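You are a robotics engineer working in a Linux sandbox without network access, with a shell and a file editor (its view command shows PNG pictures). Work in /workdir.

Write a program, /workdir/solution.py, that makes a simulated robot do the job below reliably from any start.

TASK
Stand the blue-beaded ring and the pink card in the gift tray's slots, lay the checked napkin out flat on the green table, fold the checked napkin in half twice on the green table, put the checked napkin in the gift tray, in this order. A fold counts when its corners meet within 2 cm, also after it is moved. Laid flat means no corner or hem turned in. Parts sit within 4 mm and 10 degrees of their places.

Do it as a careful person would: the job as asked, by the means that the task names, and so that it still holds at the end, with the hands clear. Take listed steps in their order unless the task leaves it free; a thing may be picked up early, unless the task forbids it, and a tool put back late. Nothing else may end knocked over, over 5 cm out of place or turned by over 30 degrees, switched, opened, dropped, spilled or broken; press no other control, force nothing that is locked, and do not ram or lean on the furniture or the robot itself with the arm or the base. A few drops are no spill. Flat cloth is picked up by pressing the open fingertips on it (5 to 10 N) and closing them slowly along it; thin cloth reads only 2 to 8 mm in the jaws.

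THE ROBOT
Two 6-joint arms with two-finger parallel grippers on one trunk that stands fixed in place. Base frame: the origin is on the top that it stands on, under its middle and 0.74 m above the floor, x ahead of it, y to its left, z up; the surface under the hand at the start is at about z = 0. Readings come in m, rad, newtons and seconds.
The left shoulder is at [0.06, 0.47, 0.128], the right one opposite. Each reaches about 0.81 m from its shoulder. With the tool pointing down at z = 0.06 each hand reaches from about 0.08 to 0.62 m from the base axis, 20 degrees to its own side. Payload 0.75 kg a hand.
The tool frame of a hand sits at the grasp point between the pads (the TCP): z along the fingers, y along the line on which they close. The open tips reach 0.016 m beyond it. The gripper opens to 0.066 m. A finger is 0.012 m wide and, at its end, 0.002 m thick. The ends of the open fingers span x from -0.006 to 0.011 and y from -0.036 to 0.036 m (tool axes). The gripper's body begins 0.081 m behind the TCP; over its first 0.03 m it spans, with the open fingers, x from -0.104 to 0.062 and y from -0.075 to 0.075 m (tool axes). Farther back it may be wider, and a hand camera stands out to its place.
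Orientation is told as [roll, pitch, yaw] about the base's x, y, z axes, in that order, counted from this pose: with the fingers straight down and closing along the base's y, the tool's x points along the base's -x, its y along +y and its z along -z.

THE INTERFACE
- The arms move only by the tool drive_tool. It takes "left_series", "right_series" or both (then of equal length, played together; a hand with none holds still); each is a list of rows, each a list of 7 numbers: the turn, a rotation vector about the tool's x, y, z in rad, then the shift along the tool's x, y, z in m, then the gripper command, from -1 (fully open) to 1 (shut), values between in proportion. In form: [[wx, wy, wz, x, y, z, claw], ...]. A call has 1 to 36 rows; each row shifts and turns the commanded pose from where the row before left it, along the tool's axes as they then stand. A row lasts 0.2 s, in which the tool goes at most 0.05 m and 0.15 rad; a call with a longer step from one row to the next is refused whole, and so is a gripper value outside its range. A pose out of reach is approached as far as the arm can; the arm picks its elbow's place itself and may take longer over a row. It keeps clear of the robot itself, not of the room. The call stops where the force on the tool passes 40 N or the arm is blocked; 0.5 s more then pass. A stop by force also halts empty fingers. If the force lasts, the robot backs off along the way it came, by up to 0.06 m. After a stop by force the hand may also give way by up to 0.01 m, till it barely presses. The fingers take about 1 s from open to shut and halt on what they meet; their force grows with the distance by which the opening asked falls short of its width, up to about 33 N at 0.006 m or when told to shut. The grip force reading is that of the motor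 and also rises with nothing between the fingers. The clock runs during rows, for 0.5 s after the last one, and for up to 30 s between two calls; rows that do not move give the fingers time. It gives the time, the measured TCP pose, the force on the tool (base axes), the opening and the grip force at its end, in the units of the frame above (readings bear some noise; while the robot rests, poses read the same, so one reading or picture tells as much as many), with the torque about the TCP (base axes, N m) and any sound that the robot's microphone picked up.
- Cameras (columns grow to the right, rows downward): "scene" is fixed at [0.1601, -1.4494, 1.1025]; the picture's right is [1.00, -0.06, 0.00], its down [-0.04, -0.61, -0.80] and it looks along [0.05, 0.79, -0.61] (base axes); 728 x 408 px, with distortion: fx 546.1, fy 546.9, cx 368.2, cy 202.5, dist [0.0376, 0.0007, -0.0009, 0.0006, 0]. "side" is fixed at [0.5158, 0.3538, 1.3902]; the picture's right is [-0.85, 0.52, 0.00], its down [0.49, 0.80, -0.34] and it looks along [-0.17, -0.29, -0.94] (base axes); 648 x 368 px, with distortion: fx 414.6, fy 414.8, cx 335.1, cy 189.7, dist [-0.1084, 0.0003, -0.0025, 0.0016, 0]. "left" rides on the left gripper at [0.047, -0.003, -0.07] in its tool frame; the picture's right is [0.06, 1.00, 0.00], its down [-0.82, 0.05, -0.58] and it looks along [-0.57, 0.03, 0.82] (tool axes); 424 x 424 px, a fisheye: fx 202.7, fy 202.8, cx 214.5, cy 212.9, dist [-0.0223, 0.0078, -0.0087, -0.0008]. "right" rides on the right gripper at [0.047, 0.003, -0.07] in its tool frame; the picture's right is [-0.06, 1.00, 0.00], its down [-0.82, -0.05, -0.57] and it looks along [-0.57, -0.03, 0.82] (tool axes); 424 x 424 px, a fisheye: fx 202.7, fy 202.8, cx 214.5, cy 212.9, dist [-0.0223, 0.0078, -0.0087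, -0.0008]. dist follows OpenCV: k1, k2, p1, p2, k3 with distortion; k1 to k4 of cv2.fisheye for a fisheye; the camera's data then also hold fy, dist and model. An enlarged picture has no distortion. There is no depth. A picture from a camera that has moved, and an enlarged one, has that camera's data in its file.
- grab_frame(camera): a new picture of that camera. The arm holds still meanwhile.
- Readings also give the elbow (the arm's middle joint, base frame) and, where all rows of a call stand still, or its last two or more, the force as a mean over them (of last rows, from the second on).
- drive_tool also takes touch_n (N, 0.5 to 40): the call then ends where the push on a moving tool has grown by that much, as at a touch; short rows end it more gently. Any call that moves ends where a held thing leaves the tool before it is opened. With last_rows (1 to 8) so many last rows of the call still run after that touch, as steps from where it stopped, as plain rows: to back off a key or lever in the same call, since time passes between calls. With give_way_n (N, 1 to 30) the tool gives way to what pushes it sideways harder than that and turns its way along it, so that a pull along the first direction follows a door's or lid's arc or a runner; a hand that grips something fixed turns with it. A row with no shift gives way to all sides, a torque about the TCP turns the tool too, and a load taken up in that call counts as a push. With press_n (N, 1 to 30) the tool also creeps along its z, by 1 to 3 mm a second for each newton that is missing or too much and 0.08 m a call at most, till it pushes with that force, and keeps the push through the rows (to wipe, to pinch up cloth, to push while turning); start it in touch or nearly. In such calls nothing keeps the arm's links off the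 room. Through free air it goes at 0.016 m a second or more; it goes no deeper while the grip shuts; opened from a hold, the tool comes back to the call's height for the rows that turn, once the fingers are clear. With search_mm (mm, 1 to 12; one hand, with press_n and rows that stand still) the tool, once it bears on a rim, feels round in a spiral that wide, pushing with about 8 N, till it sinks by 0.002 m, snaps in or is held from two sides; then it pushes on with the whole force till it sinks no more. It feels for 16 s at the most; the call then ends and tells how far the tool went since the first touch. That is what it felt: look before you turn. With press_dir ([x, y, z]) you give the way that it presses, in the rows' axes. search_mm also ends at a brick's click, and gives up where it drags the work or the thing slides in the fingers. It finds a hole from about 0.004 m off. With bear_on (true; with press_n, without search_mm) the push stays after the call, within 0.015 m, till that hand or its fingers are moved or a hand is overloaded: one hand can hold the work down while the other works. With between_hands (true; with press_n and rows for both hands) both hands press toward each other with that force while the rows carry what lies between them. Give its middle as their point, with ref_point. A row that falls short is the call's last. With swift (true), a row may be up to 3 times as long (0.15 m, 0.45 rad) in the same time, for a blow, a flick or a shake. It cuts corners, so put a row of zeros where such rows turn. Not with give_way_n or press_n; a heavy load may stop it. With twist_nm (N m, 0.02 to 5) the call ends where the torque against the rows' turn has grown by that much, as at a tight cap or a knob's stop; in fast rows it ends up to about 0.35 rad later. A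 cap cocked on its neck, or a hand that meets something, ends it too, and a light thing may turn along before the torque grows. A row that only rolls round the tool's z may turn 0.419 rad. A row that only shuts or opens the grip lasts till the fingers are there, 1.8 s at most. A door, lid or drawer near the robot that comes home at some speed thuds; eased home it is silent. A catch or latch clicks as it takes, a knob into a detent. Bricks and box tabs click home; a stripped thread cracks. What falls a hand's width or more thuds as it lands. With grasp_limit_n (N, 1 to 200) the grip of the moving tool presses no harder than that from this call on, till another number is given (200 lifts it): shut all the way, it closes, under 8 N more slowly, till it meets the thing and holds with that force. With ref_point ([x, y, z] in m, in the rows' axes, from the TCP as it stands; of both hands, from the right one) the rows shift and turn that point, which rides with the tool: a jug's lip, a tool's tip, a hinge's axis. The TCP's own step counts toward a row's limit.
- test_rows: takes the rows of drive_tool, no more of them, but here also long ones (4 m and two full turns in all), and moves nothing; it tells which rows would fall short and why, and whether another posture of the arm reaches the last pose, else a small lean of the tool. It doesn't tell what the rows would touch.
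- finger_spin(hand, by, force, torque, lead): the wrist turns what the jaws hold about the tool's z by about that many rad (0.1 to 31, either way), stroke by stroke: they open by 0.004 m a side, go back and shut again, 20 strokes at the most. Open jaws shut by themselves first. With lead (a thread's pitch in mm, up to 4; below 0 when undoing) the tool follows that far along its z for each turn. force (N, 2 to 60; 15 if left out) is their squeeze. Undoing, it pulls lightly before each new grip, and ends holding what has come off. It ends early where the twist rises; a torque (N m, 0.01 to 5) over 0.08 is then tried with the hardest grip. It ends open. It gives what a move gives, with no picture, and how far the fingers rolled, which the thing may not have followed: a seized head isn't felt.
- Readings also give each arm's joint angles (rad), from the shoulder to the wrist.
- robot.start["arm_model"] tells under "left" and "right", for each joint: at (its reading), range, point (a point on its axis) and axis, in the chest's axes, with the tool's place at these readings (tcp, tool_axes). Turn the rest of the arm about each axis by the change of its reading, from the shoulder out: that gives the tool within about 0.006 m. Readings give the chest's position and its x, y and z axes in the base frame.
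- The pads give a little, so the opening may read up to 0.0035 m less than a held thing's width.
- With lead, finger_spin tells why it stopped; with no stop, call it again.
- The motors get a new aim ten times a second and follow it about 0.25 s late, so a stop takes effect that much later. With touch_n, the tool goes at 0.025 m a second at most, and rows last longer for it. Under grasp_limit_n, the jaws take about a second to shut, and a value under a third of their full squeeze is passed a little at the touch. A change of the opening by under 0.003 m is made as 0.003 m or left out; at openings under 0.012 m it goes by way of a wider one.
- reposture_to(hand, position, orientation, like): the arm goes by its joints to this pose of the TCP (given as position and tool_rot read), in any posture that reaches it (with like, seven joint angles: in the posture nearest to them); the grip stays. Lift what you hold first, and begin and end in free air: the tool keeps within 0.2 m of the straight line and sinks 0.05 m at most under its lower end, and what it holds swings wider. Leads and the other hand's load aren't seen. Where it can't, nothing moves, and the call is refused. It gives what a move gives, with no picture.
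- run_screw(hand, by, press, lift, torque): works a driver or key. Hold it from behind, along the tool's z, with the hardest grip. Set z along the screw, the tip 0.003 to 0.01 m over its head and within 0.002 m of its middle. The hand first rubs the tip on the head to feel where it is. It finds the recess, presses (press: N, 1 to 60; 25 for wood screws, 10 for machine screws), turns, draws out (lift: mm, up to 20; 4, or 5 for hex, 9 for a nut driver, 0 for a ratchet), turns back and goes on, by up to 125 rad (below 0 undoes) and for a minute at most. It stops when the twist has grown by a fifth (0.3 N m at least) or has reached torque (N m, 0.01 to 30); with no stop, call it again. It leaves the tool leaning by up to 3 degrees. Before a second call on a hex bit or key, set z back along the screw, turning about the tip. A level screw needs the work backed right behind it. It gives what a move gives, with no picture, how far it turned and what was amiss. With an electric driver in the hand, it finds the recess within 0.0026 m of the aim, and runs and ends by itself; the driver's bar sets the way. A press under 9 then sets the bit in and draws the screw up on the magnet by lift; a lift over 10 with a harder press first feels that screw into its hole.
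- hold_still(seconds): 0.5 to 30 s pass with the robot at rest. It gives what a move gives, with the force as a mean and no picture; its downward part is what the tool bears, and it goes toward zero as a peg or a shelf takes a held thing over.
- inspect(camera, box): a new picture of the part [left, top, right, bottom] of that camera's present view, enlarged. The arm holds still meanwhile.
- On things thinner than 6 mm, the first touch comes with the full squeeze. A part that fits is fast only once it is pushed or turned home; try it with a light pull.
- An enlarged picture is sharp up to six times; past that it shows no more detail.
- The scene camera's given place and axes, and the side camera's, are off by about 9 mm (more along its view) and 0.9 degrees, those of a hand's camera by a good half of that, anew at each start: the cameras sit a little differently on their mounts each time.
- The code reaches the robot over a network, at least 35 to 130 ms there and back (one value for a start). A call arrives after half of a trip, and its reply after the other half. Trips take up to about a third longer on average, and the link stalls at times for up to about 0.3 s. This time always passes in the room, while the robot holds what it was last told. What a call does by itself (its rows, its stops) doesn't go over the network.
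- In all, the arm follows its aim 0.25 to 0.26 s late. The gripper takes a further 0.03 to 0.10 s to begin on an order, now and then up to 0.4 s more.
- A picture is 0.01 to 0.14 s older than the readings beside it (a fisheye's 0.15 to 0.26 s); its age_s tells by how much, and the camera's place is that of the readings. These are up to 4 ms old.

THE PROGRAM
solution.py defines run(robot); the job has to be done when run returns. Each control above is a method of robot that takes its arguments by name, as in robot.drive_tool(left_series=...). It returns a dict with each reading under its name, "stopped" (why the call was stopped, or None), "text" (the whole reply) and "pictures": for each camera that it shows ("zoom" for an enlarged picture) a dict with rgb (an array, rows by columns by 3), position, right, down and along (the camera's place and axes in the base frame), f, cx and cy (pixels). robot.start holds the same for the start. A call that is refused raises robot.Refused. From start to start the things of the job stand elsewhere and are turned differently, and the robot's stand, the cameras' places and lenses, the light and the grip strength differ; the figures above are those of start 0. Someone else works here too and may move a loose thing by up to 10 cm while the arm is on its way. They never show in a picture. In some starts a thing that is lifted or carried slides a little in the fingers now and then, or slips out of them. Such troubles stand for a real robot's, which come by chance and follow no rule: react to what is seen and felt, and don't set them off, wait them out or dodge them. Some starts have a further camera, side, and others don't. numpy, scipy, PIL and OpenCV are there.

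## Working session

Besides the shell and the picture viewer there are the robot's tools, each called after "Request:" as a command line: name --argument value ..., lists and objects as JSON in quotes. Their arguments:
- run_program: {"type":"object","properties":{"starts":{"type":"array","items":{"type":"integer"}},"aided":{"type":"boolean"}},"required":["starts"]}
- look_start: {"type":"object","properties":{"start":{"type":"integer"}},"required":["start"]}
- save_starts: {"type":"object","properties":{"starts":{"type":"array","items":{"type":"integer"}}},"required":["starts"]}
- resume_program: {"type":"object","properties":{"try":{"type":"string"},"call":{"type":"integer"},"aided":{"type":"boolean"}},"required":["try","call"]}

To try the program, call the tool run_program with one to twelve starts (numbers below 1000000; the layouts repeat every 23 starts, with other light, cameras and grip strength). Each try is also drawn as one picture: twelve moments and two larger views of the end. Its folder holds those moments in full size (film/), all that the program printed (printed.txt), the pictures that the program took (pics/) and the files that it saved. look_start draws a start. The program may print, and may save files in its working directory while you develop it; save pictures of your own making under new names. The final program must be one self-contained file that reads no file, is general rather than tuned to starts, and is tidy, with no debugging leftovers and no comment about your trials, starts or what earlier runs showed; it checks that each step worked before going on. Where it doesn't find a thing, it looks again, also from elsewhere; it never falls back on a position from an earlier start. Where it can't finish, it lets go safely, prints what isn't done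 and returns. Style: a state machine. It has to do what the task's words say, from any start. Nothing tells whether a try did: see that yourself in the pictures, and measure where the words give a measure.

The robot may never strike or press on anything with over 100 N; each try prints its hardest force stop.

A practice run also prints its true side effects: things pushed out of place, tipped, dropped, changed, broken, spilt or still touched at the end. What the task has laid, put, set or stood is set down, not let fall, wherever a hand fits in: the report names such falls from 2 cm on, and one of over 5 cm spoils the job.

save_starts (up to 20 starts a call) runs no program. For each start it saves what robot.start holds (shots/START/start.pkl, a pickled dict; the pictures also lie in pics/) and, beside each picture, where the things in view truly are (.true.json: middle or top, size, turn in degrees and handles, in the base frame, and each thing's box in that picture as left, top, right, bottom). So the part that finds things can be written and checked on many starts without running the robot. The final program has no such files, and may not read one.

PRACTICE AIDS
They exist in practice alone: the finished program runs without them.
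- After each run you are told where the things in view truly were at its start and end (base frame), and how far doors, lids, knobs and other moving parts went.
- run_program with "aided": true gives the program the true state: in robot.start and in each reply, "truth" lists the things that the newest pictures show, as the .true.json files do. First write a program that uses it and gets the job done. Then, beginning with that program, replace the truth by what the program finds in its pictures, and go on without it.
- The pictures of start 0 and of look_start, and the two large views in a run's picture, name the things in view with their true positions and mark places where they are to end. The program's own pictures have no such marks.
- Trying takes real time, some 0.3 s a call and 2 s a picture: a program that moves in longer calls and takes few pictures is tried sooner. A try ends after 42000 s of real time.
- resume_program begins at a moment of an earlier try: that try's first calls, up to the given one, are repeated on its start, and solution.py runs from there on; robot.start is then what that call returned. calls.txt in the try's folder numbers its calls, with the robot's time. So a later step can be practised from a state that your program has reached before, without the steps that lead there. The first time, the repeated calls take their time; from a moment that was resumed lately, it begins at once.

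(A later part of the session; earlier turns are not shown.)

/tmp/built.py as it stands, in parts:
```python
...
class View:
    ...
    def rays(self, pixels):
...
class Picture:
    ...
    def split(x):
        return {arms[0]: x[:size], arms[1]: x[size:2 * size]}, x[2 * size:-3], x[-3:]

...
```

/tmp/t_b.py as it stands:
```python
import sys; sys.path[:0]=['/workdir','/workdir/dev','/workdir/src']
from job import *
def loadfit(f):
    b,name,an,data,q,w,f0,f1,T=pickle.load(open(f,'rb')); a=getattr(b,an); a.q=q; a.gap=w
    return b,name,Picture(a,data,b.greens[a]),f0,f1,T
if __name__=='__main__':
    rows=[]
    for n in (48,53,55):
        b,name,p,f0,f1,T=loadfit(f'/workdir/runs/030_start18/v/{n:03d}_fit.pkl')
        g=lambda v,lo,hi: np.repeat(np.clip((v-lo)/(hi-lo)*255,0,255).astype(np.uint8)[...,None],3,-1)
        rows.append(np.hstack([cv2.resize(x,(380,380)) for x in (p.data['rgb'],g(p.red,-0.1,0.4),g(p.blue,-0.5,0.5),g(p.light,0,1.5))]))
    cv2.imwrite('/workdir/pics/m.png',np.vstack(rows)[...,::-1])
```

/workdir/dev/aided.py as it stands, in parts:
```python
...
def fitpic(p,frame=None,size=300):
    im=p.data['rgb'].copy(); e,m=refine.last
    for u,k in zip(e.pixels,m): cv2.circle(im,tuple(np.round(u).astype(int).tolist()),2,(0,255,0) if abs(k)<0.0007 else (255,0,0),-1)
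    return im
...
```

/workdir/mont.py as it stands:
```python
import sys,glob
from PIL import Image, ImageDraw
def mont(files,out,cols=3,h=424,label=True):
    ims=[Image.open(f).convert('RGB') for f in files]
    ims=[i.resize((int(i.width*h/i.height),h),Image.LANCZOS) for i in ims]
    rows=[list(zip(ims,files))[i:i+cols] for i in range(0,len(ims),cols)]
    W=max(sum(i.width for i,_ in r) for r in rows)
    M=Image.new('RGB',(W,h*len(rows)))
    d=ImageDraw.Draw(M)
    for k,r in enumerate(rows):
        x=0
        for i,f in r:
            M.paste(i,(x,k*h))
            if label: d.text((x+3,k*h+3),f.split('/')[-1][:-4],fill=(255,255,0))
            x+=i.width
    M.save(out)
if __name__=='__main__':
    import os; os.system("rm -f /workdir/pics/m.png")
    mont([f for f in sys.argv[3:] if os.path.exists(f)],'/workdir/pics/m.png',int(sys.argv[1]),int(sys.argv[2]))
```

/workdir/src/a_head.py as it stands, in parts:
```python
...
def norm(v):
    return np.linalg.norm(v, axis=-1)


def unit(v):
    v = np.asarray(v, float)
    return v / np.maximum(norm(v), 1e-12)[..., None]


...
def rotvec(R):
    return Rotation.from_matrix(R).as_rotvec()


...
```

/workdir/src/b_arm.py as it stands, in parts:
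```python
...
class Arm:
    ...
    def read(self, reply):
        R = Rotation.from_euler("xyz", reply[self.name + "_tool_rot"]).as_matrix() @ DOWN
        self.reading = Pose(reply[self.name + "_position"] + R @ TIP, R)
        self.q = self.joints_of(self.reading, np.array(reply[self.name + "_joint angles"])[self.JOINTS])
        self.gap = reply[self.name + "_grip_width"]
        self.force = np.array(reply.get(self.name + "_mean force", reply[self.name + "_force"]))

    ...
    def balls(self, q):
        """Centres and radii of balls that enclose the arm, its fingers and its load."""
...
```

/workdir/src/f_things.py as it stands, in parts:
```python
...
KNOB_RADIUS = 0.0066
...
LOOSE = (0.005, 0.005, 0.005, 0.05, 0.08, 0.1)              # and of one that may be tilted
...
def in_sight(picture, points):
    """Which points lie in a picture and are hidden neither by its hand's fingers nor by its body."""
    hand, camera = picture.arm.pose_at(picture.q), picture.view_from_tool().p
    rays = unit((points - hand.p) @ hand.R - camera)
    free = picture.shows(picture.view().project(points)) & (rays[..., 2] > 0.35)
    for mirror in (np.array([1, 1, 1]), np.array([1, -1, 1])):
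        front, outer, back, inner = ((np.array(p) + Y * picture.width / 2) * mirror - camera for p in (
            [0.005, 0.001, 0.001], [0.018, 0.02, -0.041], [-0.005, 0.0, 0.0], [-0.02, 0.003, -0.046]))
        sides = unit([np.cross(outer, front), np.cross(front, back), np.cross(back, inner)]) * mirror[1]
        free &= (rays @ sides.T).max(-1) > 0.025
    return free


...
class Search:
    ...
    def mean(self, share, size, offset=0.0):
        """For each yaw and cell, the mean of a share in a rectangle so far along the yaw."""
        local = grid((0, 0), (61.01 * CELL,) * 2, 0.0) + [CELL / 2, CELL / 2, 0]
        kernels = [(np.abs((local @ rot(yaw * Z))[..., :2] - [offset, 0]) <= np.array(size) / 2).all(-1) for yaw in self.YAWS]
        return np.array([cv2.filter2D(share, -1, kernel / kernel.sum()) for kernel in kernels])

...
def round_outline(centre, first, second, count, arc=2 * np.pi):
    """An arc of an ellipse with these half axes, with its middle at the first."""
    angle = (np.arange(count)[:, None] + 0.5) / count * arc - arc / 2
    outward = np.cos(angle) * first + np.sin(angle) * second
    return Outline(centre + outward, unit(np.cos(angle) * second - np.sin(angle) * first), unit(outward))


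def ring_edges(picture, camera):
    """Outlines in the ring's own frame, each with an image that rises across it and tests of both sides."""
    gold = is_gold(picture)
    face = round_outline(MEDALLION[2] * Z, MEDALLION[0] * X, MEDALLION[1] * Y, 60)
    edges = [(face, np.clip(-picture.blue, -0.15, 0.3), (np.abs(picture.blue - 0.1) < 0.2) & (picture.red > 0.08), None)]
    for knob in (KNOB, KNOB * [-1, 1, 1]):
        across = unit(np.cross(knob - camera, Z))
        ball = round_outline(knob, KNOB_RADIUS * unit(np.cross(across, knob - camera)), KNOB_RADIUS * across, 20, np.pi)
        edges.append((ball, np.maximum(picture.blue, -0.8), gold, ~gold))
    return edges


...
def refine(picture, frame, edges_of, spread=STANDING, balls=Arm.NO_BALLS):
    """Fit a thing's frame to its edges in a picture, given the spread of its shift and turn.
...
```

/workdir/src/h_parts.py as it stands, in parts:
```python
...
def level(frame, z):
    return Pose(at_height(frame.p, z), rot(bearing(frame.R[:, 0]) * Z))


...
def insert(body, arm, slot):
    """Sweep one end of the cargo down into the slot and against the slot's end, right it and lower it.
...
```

```bash
cd /workdir; cat > /tmp/t_ring.py <<'E'
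import sys; sys.path.insert(0,'/tmp')
from t_b import *
import glob
rows=[];ims=[]
for f in sorted(glob.glob('/workdir/runs/03[01]_*/v/*_fit.pkl')):
    b,name,p,f0,f1,T=loadfit(f)
    if name!='ring': continue
    t=T['blue-beaded ring']
    if t['tilt']>20: continue
    tilt=lambda fr: np.degrees(np.arccos(min(1,fr.R[2,2])))
    a,qa=refine(p,f0,ring_edges,LOOSE); 
    c,qc=refine(p,f0,fallen_ring_edges,LOOSE); im=fitpic(p)
    cz=lambda fr:(fr.p+0.038*fr.R[:,2])[2]*1e3
    rp=lambda fr:np.degrees(rotvec(level(fr,0).R.T@fr.R))[:2].round(1)
    rows.append((t['tilt'],tilt(a),tilt(c),cz(a)-t['centre'][2]*1e3,cz(c)-t['centre'][2]*1e3))
    print(f[14:30].split('/')[0],f[-11:-8],p.arm.name[0],'gap %.3f'%p.width,'true',t['tilt'],'old',rp(a),'q%.2f'%qa,'new',rp(c),'q%.2f'%qc,'dz %.1f %.1f'%rows[-1][3:])
    ims.append(cv2.resize(im,(330,330)))
r=np.array(rows); print('rms tilt err',np.sqrt(((r[:,1:3]-r[:,:1])**2).mean(0)),'dz',r[:,3:].mean(0),r[:,3:].std(0))
ims=ims[:24]; cv2.imwrite('/workdir/pics/m.png',np.vstack([np.hstack(ims[i:i+6]) for i in range(0,24,6)])[...,::-1])
E
python /tmp/t_ring.py | tail -75
```

```text
031_start13 070 r gap 0.051 true 2 old [-0.4  0.5] q0.79 new [-2.  -1.6] q0.61 dz 2.3 0.9
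031_start13 084 r gap 0.066 true 0 old [-0.1  0. ] q0.96 new [1.1 0.3] q0.71 dz 6.4 6.3
031_start13 086 r gap 0.066 true 0 old [-0.1 -0.7] q0.99 new [ 1.1 -0.3] q0.73 dz 2.5 2.5
031_start13 088 r gap 0.066 true 0 old [ 0.2 -0.1] q0.94 new [0.9 0.3] q0.72 dz 2.3 2.2
031_start13 091 r gap 0.051 true 1 old [-1.2  1.7] q0.83 new [-0.7  1.6] q0.62 dz 1.1 1.1
031_start13 093 r gap 0.051 true 3 old [-3.  -0.2] q0.91 new [-2.8 -0.1] q0.64 dz 1.0 0.9
031_start13 107 r gap 0.066 true 0 old [-1. -0.] q1.00 new [0.4 0. ] q0.72 dz 4.7 4.6
031_start13 109 r gap 0.066 true 0 old [-0.5 -0.6] q0.94 new [ 0.6 -0.2] q0.73 dz 2.5 2.3
031_start13 111 r gap 0.066 true 0 old [-0.3 -0.2] q0.96 new [0.5 0.2] q0.71 dz 2.2 2.0
031_start13 114 r gap 0.051 true 1 old [-1.5  1.4] q0.84 new [-1.   1.5] q0.59 dz 1.4 1.3
031_start13 116 r gap 0.051 true 2 old [-0.5  0.1] q0.88 new [-0.5  0.3] q0.62 dz 0.8 0.7
031_start13 145 r gap 0.066 true 0 old [0.6 0. ] q0.93 new [ 0.5 -0.4] q0.97 dz 3.6 3.4
031_start13 147 r gap 0.066 true 0 old [0.7 0.1] q0.99 new [ 0.1 -0.4] q0.72 dz 2.7 2.6
031_start13 149 r gap 0.066 true 0 old [0.4 0.1] q0.98 new [-0.1 -0.2] q0.70 dz 2.8 2.8
031_start13 152 r gap 0.052 true 1 old [ 0.5 -0.5] q0.87 new [ 0.6 -1. ] q0.62 dz 2.3 2.0
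031_start13 154 r gap 0.052 true 0 old [-1.7  0.6] q0.70 new [ 0.3 -2.7] q0.54 dz 2.9 0.5
031_start13 182 r gap 0.066 true 0 old [0.2 0.3] q0.94 new [0.3 0. ] q0.96 dz 3.8 3.7
031_start13 184 r gap 0.066 true 0 old [0.4 0.1] q0.79 new [0.5 0.1] q0.50 dz 3.2 3.2
031_start13 186 r gap 0.066 true 0 old [0.5 0.1] q0.92 new [1.  0.2] q0.63 dz 2.3 2.3
031_start13 189 r gap 0.051 true 1 old [-1.4 -0. ] q0.79 new [ 0.5 -2.9] q0.58 dz 2.9 0.8
031_start13 191 r gap 0.051 true 2 old [-3.1 -1.9] q0.80 new [-3.2 -2.3] q0.58 dz 1.1 0.9
031_start13 204 r gap 0.066 true 0 old [-0.8  0.4] q0.90 new [0.5 0.4] q0.59 dz 5.3 5.0
031_start13 206 r gap 0.066 true 0 old [-0.6  0.3] q0.86 new [1.9 1.4] q0.63 dz 2.8 3.4
031_start13 208 r gap 0.066 true 0 old [0. 0.] q0.84 new [0.3 0.4] q0.58 dz 1.5 1.4
031_start13 211 r gap 0.051 true 2 old [ 1.  -0.3] q0.70 new [ 1.1 -0.1] q0.49 dz 2.0 1.9
031_start13 213 r gap 0.051 true 1 old [ 0.8 -0.7] q0.74 new [-0.1 -0.2] q0.51 dz 1.5 1.7
031_start13 230 r gap 0.066 true 0 old [0.3 0.6] q0.83 new [0.4 0.1] q0.84 dz 3.8 3.6
031_start13 232 r gap 0.066 true 0 old [0.5 0.2] q0.89 new [0.7 0.3] q0.62 dz 3.1 3.1
031_start13 234 r gap 0.066 true 0 old [ 0.7 -0. ] q0.90 new [1.1 0.2] q0.62 dz 2.7 2.7
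031_start13 237 r gap 0.051 true 0 old [ 1.7 -2.7] q0.80 new [ 1.4 -2.9] q0.55 dz 1.0 0.8
031_start13 239 r gap 0.051 true 1 old [-1.5 -0.1] q0.71 new [-0.2 -2.5] q0.54 dz 2.3 0.6
031_start13 254 r gap 0.066 true 0 old [-0.6  0.2] q0.86 new [1.5 1.2] q0.58 dz 6.5 6.7
031_start13 256 r gap 0.066 true 0 old [-0.2  0. ] q0.83 new [2.3 0.9] q0.65 dz 2.6 3.1
031_start13 258 r gap 0.066 true 0 old [-0.4  0.3] q0.84 new [-0.1  0.5] q0.59 dz 2.0 1.9
031_start13 261 r gap 0.051 true 1 old [ 0.  -0.4] q0.67 new [ 2.  -1.7] q0.46 dz 2.0 0.8
031_start13 263 r gap 0.051 true 1 old [-1.4  2.1] q0.72 new [ 0.4 -1.5] q0.54 dz 3.4 0.8
031_start13 315 r gap 0.066 true 0 old [0.2 0.4] q0.94 new [0.2 0. ] q0.97 dz 3.6 3.5
031_start13 317 r gap 0.066 true 0 old [0.4 0.2] q0.89 new [0.8 0.2] q0.62 dz 3.3 3.4
031_start13 319 r gap 0.066 true 0 old [0.4 0.2] q0.95 new [0.8 0.4] q0.67 dz 2.7 2.8
031_start13 322 r gap 0.051 true 1 old [1.5 0.4] q0.82 new [-0.5 -2.7] q0.56 dz 3.1 0.8
031_start13 324 r gap 0.051 true 6 old [-6.6 -3.5] q0.76 new [-6.1 -3.7] q0.55 dz 0.6 0.4
031_start13 341 r gap 0.066 true 0 old [0.2 0.3] q0.95 new [ 0.3 -0. ] q0.97 dz 3.7 3.6
031_start13 343 r gap 0.066 true 0 old [0.4 0.1] q0.91 new [0.7 0.2] q0.62 dz 3.2 3.3
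031_start13 345 r gap 0.066 true 0 old [0.6 0.1] q0.94 new [0.9 0.1] q0.67 dz 2.8 2.8
031_start13 348 r gap 0.051 true 0 old [-0.3 -0.6] q0.82 new [ 0.6 -2.5] q0.58 dz 2.6 1.2
031_start13 350 r gap 0.051 true 0 old [-1.2 -0. ] q0.70 new [-0.5 -2.6] q0.51 dz 2.1 0.2
031_start16 028 l gap 0.066 true 0 old [-0.2  0.5] q0.91 new [-0.4  0.7] q0.64 dz 0.7 0.6
031_start16 030 l gap 0.066 true 0 old [-0.1  0.3] q0.96 new [-0.1  0.4] q0.74 dz 0.6 0.5
031_start16 033 l gap 0.051 true 1 old [0.1 0.1] q0.89 new [ 0.1 -0.5] q0.69 dz 0.5 0.8
031_start16 035 l gap 0.051 true 1 old [1.8 1.3] q0.87 new [1.5 1.5] q0.66 dz -1.0 -1.2
031_start16 042 r gap 0.066 true 0 old [-0.8  1.4] q0.99 new [-1.8  1.5] q0.73 dz 0.4 0.5
031_start16 044 r gap 0.066 true 0 old [-0.8  0.4] q0.96 new [-1.5  0.5] q0.72 dz -0.3 -0.2
031_start16 047 r gap 0.052 true 1 old [ 2.3 -0.3] q0.81 new [3.  1.8] q0.50 dz -1.0 0.4
031_start16 049 r gap 0.052 true 2 old [-1.4 -0.3] q0.87 new [-1.3 -0.3] q0.55 dz -1.3 -1.3
031_start16 063 r gap 0.066 true 0 old [-0.3 -0.8] q1.00 new [ 1.3 -0.6] q0.72 dz 0.7 0.6
031_start18 033 l gap 0.066 true 0 old [-1.1 -0.7] q0.78 new [-1.3 -0.4] q0.76 dz 5.8 5.8
031_start18 035 l gap 0.066 true 0 old [-0.4  0.4] q0.96 new [-0.1  0.1] q0.88 dz 2.6 2.6
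031_start18 037 l gap 0.066 true 0 old [-0.2  0.2] q0.94 new [-0.1 -0. ] q0.82 dz 2.7 2.8
031_start18 040 l gap 0.055 true 1 old [-1.1 -0. ] q0.58 new [-0.  -2.9] q0.34 dz 1.9 3.5
031_start18 042 l gap 0.055 true 1 old [-2.2  2.8] q0.52 new [-2.6 -0.3] q0.28 dz -0.1 2.6
031_start18 048 r gap 0.066 true 0 old [-0.7 -0. ] q1.00 new [-0.7 -0.6] q0.72 dz 1.0 1.0
031_start18 050 r gap 0.066 true 0 old [-0.8  0.3] q1.00 new [-1.1  0.1] q0.70 dz 0.6 0.7
031_start18 053 r gap 0.052 true 1 old [-1.   0.2] q0.93 new [-0.4 -0.5] q0.57 dz 0.4 0.0
031_start18 055 r gap 0.052 true 1 old [0.7 0.4] q0.80 new [-0.1 -1.1] q0.55 dz -0.2 -1.1
031_start18 069 r gap 0.066 true 0 old [-0.4 -0.7] q1.00 new [ 1.1 -0.7] q0.70 dz 3.5 3.5
031_start6 028 l gap 0.066 true 0 old [-0.3 -0.9] q0.90 new [-0.6 -1.3] q0.62 dz 1.3 1.4
031_start6 030 l gap 0.066 true 0 old [-0.4  0.3] q0.90 new [-0.9  0.4] q0.61 dz 0.8 0.9
031_start6 033 l gap 0.052 true 2 old [-0.1  0.1] q0.79 new [-2.5  0.1] q0.50 dz 0.8 1.2
031_start6 035 l gap 0.051 true 2 old [ 2.6 -1.3] q0.71 new [ 2.7 -1.1] q0.38 dz -0.7 -1.0
031_start6 041 r gap 0.066 true 0 old [0.2 0.3] q0.96 new [-0.4  0. ] q0.73 dz -0.3 -0.4
031_start6 043 r gap 0.066 true 0 old [0.3 0.5] q0.95 new [0.1 0.6] q0.74 dz -0.4 -0.4
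031_start6 046 r gap 0.051 true 1 old [ 0.4 -2.3] q0.87 new [ 0.3 -2.4] q0.62 dz -2.3 -2.5
031_start6 048 r gap 0.051 true 2 old [ 0.7 -0.5] q0.81 new [-0.4 -0.8] q0.58 dz -3.0 -3.4
031_start6 062 r gap 0.066 true 0 old [-0.1 -1. ] q0.91 new [0.9 0.3] q0.66 dz -0.2 -0.1
rms tilt err [1.6164 2.0256] dz [1.5528 1.4496] [1.6998 1.6771]
```

View /workdir/pics/m.png

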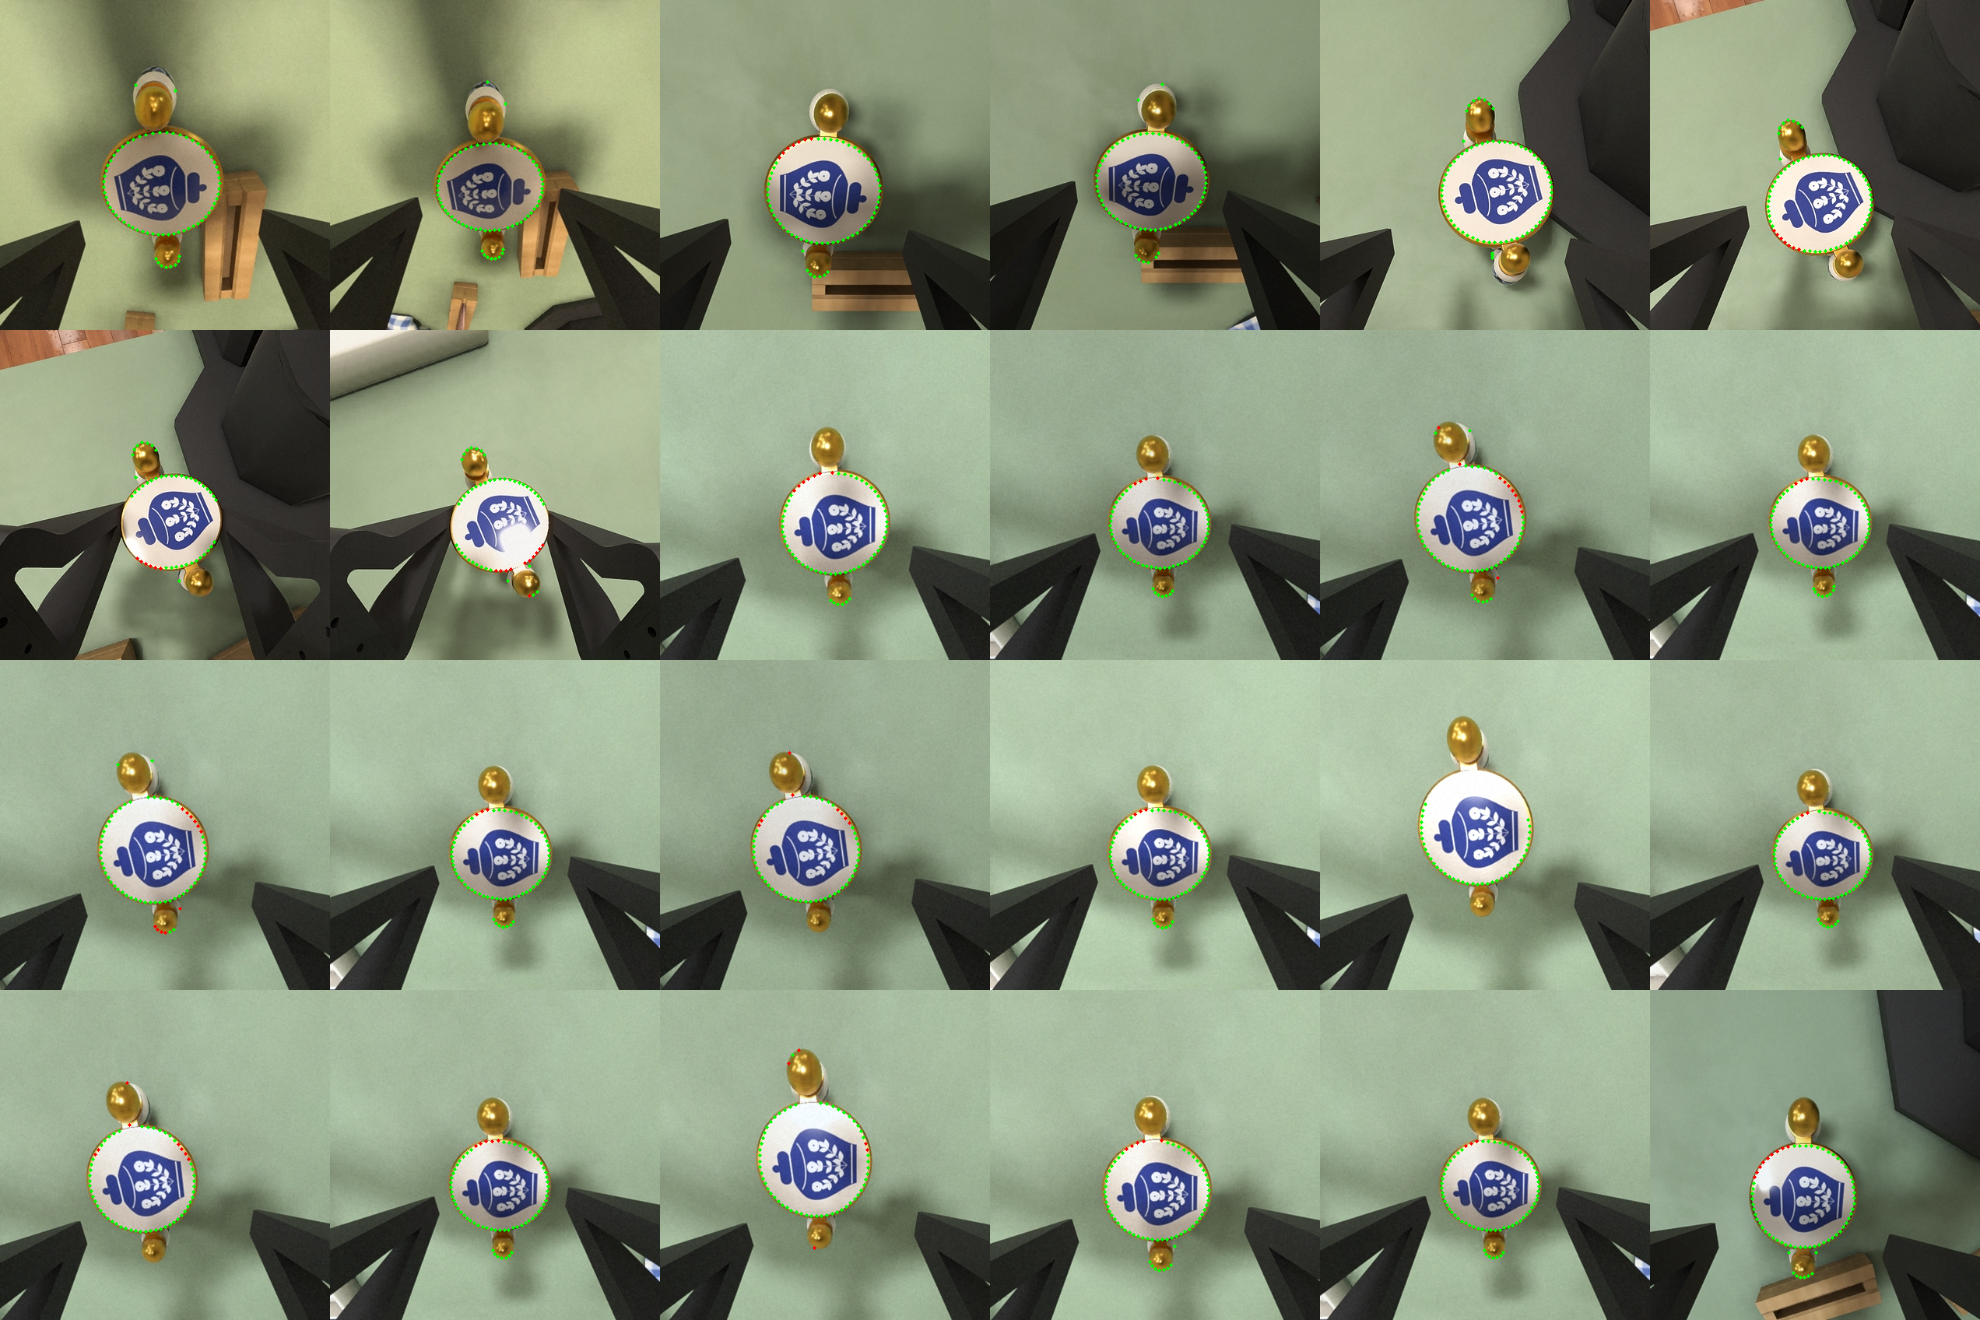

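```bash
cd /workdir; v=runs/031_start13/v; python mont.py 4 480 $v/033_ring_left.png $v/035_ring_left.png $v/152_ring_right.png $v/154_ring_right.png $v/189_ring_right.png $v/191_ring_right.png $v/237_ring_right.png $v/324_ring_right.png
```

```text
(no output)
```

View /workdir/pics/m.png

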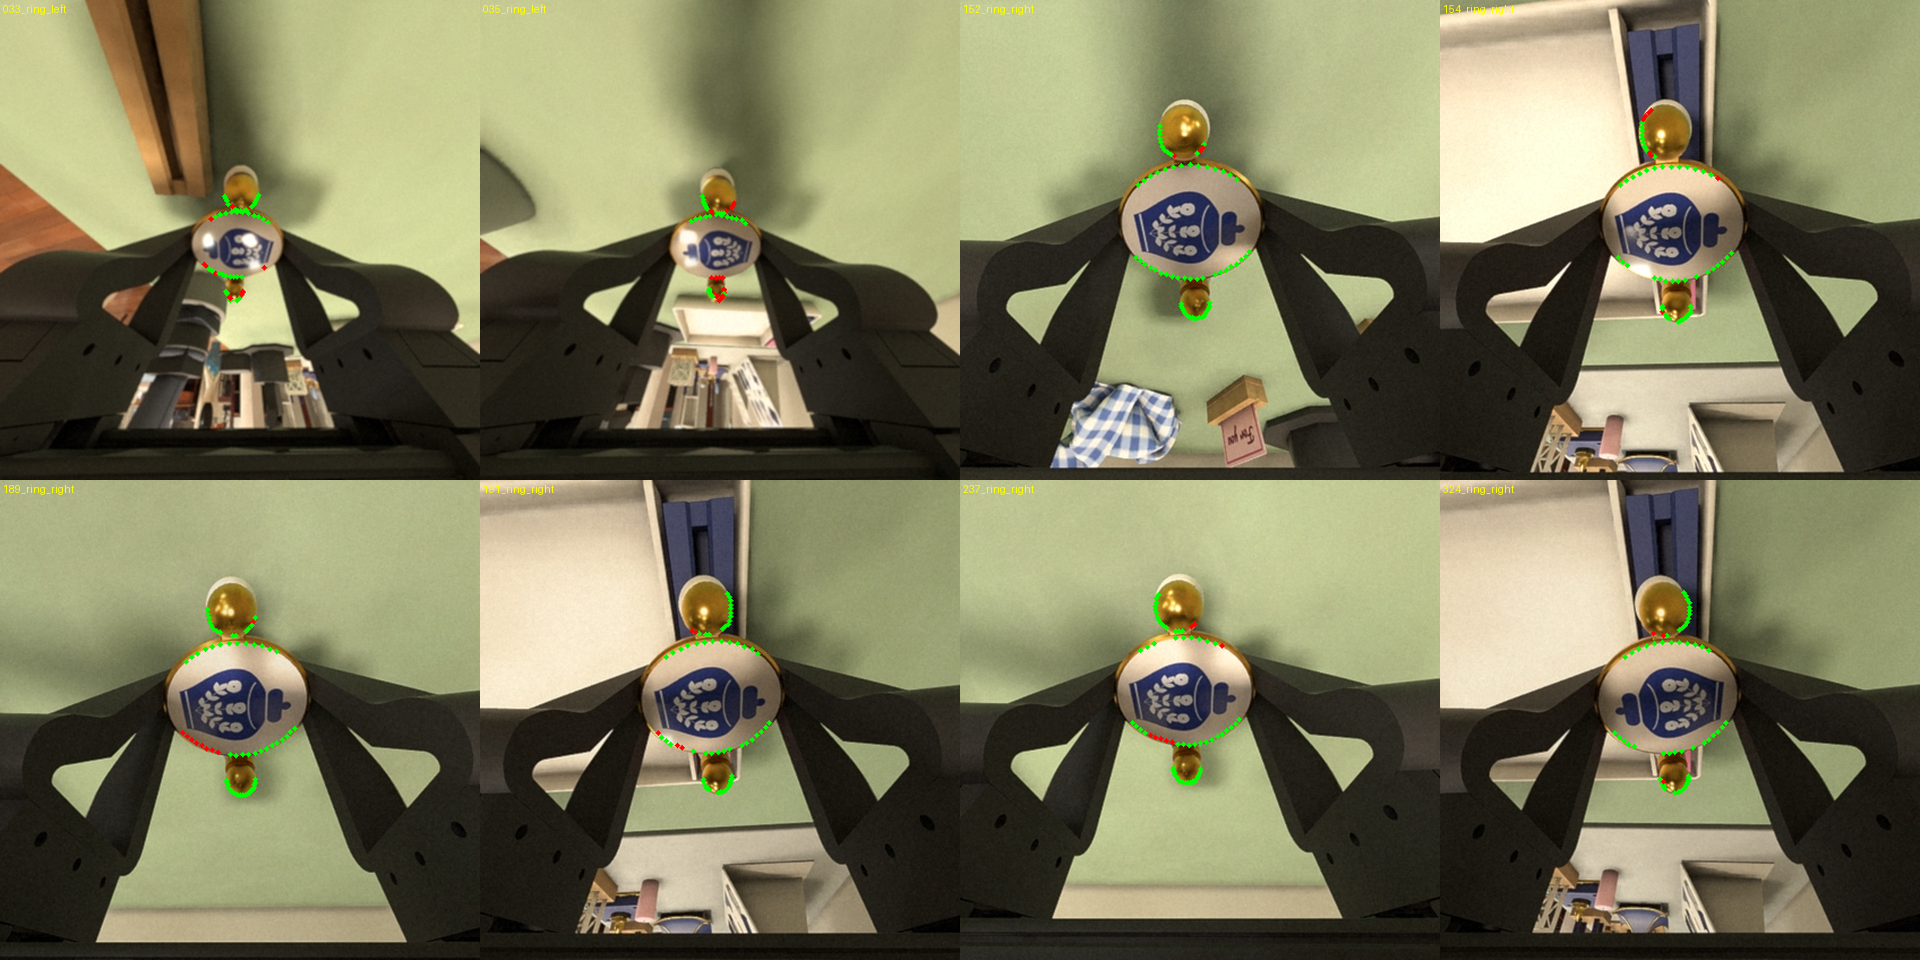

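```bash
cd /workdir; python - <<'E'
import re
p='src/f_things.py'; s=open(p).read()
s=s.replace("""        across = unit(np.cross(knob - camera, Z))
        ball = round_outline(knob, KNOB_RADIUS * unit(np.cross(across, knob - camera)), KNOB_RADIUS * across, 20, np.pi)
""","""        across = unit(np.cross(knob - camera, X))
        ball = round_outline(knob, KNOB_RADIUS * unit(np.cross(across, knob - camera)), KNOB_RADIUS * across, 28)
""")
s=s.replace("""    rays = unit((points - hand.p) @ hand.R - camera)
    return in_sight(picture, points) & (norm(np.cross(rays[:, None], balls[:, :3] - camera)) > balls[:, 3]).all(1)
""","""    local = (points - hand.p) @ hand.R
    between = (local[:, 2] < -0.008) & (np.abs(local[:, 1]) < picture.width / 2 + 0.004)
    past = norm(np.cross(unit(local - camera)[:, None], balls[:, :3] - camera)) > balls[:, 3]
    return (between | in_sight(picture, points)) & past.all(1)
""")
open(p,'w').write(s)
E
cat > /tmp/t_ring.py <<'E'
import sys; sys.path.insert(0,'/tmp')
from t_b import *
import glob
rows=[];ims=[]
for f in sorted(glob.glob('/workdir/runs/03[01]_*/v/*_fit.pkl')):
    b,name,p,f0,f1,T=loadfit(f)
    if name!='ring': continue
    t=T['blue-beaded ring']
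    if t['tilt']>20: continue
    tilt=lambda fr: np.degrees(np.arccos(min(1,fr.R[2,2])))
    a=f1
    c,qc=refine(p,f0,ring_edges,LOOSE); im=fitpic(p)
    cz=lambda fr:(fr.p+0.038*fr.R[:,2])[2]*1e3
    rp=lambda fr:np.degrees(rotvec(level(fr,0).R.T@fr.R))[:2].round(1)
    rows.append((t['tilt'],tilt(a),tilt(c),cz(a)-t['centre'][2]*1e3,cz(c)-t['centre'][2]*1e3,p.width,qc))
    if p.width<0.06: 
        print(f[14:30].split('/')[0],f[-11:-8],p.arm.name[0],'gap %.3f'%p.width,'true',t['tilt'],'old',rp(a),'new',rp(c),'q%.2f'%qc,'dz %.1f %.1f'%rows[-1][3:5])
        ims.append(cv2.resize(im,(480,480)))
r=np.array(rows)
for m in (r[:,5]<0.06,r[:,5]>0.06): print('rms tilt err',np.sqrt(((r[m,1:3]-r[m,:1])**2).mean(0)),'dz',r[m,3:5].mean(0),r[m,3:5].std(0),'q',np.percentile(r[m,6],[0,10,50]))
ims=ims[2:26:3]; cv2.imwrite('/workdir/pics/m.png',np.vstack([np.hstack(ims[i:i+4]) for i in range(0,8,4)])[...,::-1])
E
python /tmp/t_ring.py | tail -45
```

```text
030_start18 033 l gap 0.055 true 0 old [0.  1.2] new [0.3 0.5] q0.74 dz 3.1 3.2
030_start18 035 l gap 0.055 true 1 old [ 0.4 -1.2] new [ 0.5 -1.6] q0.67 dz 0.5 0.7
031_start13 033 l gap 0.051 true 1 old [-0.7 -0.5] new [-1.8 -1. ] q0.53 dz 1.5 2.1
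031_start13 035 l gap 0.051 true 4 old [0.6 0.5] new [1.2 0.4] q0.52 dz 1.1 1.3
031_start13 068 r gap 0.051 true 0 old [0.8 0.7] new [-0.5  0.6] q0.81 dz 3.2 2.9
031_start13 070 r gap 0.051 true 2 old [-0.4  0.5] new [-1.4 -0.1] q0.83 dz 2.3 1.9
031_start13 091 r gap 0.051 true 1 old [-1.2  1.7] new [-1.3 -0.4] q0.80 dz 1.1 2.4
031_start13 093 r gap 0.051 true 3 old [-3.  -0.2] new [-2.7 -1.8] q0.87 dz 1.0 1.9
031_start13 114 r gap 0.051 true 1 old [-1.5  1.4] new [-1.7 -0.4] q0.78 dz 1.4 2.5
031_start13 116 r gap 0.051 true 2 old [-0.5  0.1] new [-0.5 -1.9] q0.83 dz 0.8 2.0
031_start13 152 r gap 0.052 true 1 old [ 0.5 -0.5] new [0.3 0.3] q0.87 dz 2.3 2.8
031_start13 154 r gap 0.052 true 0 old [ 1.1 -3.3] new [-0.5  0.5] q0.73 dz 0.3 2.7
031_start13 189 r gap 0.051 true 1 old [-1.4 -0. ] new [-0.4  0.6] q0.74 dz 2.9 3.2
031_start13 191 r gap 0.051 true 2 old [-3.1 -1.9] new [-2.2 -0.1] q0.75 dz 1.1 2.3
031_start13 211 r gap 0.051 true 2 old [ 1.  -0.3] new [1.6 0.6] q0.69 dz 2.0 2.6
031_start13 213 r gap 0.051 true 1 old [ 0.8 -0.7] new [0.4 1.1] q0.75 dz 1.5 2.5
031_start13 237 r gap 0.051 true 0 old [ 1.7 -2.7] new [0.7 0.5] q0.74 dz 1.0 3.2
031_start13 239 r gap 0.051 true 1 old [-1.5 -0.1] new [-1.2  1.1] q0.71 dz 2.3 3.0
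031_start13 261 r gap 0.051 true 1 old [ 0.  -0.4] new [0.4 0.4] q0.71 dz 2.0 2.5
031_start13 263 r gap 0.051 true 1 old [-1.4  2.1] new [0.6 1.4] q0.73 dz 3.4 2.7
031_start13 322 r gap 0.051 true 1 old [1.5 0.4] new [-0.8  0.5] q0.75 dz 3.1 3.0
031_start13 324 r gap 0.051 true 6 old [-6.6 -3.5] new [-6.3 -0.5] q0.69 dz 0.6 2.6
031_start13 348 r gap 0.051 true 0 old [-0.3 -0.6] new [0.4 0.6] q0.77 dz 2.6 3.4
031_start13 350 r gap 0.051 true 0 old [-1.2 -0. ] new [-0.4  0.9] q0.72 dz 2.1 2.5
031_start16 033 l gap 0.051 true 1 old [0.1 0.1] new [-0.  -0.7] q0.85 dz 0.5 1.0
031_start16 035 l gap 0.051 true 1 old [1.8 1.3] new [ 0.6 -0.9] q0.82 dz -1.0 0.5
031_start16 047 r gap 0.052 true 1 old [ 2.3 -0.3] new [ 2.4 -0.1] q0.66 dz -1.0 -0.9
031_start16 049 r gap 0.052 true 2 old [-1.4 -0.3] new [-1.7  0.2] q0.66 dz -1.3 -1.0
031_start18 040 l gap 0.055 true 1 old [-1.1 -0. ] new [0.3 0.4] q0.52 dz 1.9 1.7
031_start18 042 l gap 0.055 true 1 old [-2.   2.3] new [ 1.6 -1.1] q0.46 dz -0.0 1.4
031_start18 053 r gap 0.052 true 1 old [-1.   0.2] new [-1.2  0.4] q0.77 dz 0.4 0.5
031_start18 055 r gap 0.052 true 1 old [0.7 0.4] new [0.8 0.5] q0.70 dz -0.2 -0.0
031_start6 033 l gap 0.052 true 2 old [-0.1  0.1] new [0.3 0. ] q0.67 dz 0.8 0.9
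031_start6 035 l gap 0.051 true 2 old [ 2.6 -1.3] new [ 1.8 -2.2] q0.63 dz -0.7 -0.4
031_start6 046 r gap 0.051 true 1 old [ 0.4 -2.3] new [-0.9  0.5] q0.73 dz -2.3 -0.4
031_start6 048 r gap 0.051 true 2 old [ 0.7 -0.5] new [-1.   2.8] q0.72 dz -3.0 -0.7
rms tilt err [1.3808 0.8038] dz [1.0292 1.7379] [1.5159 1.2872] q [0.4643 0.5819 0.7328]
rms tilt err [0.4075 1.0909] dz [1.7475 1.7178] [1.7521 1.7222] q [0.0259 0.7517 0.819 ]
```

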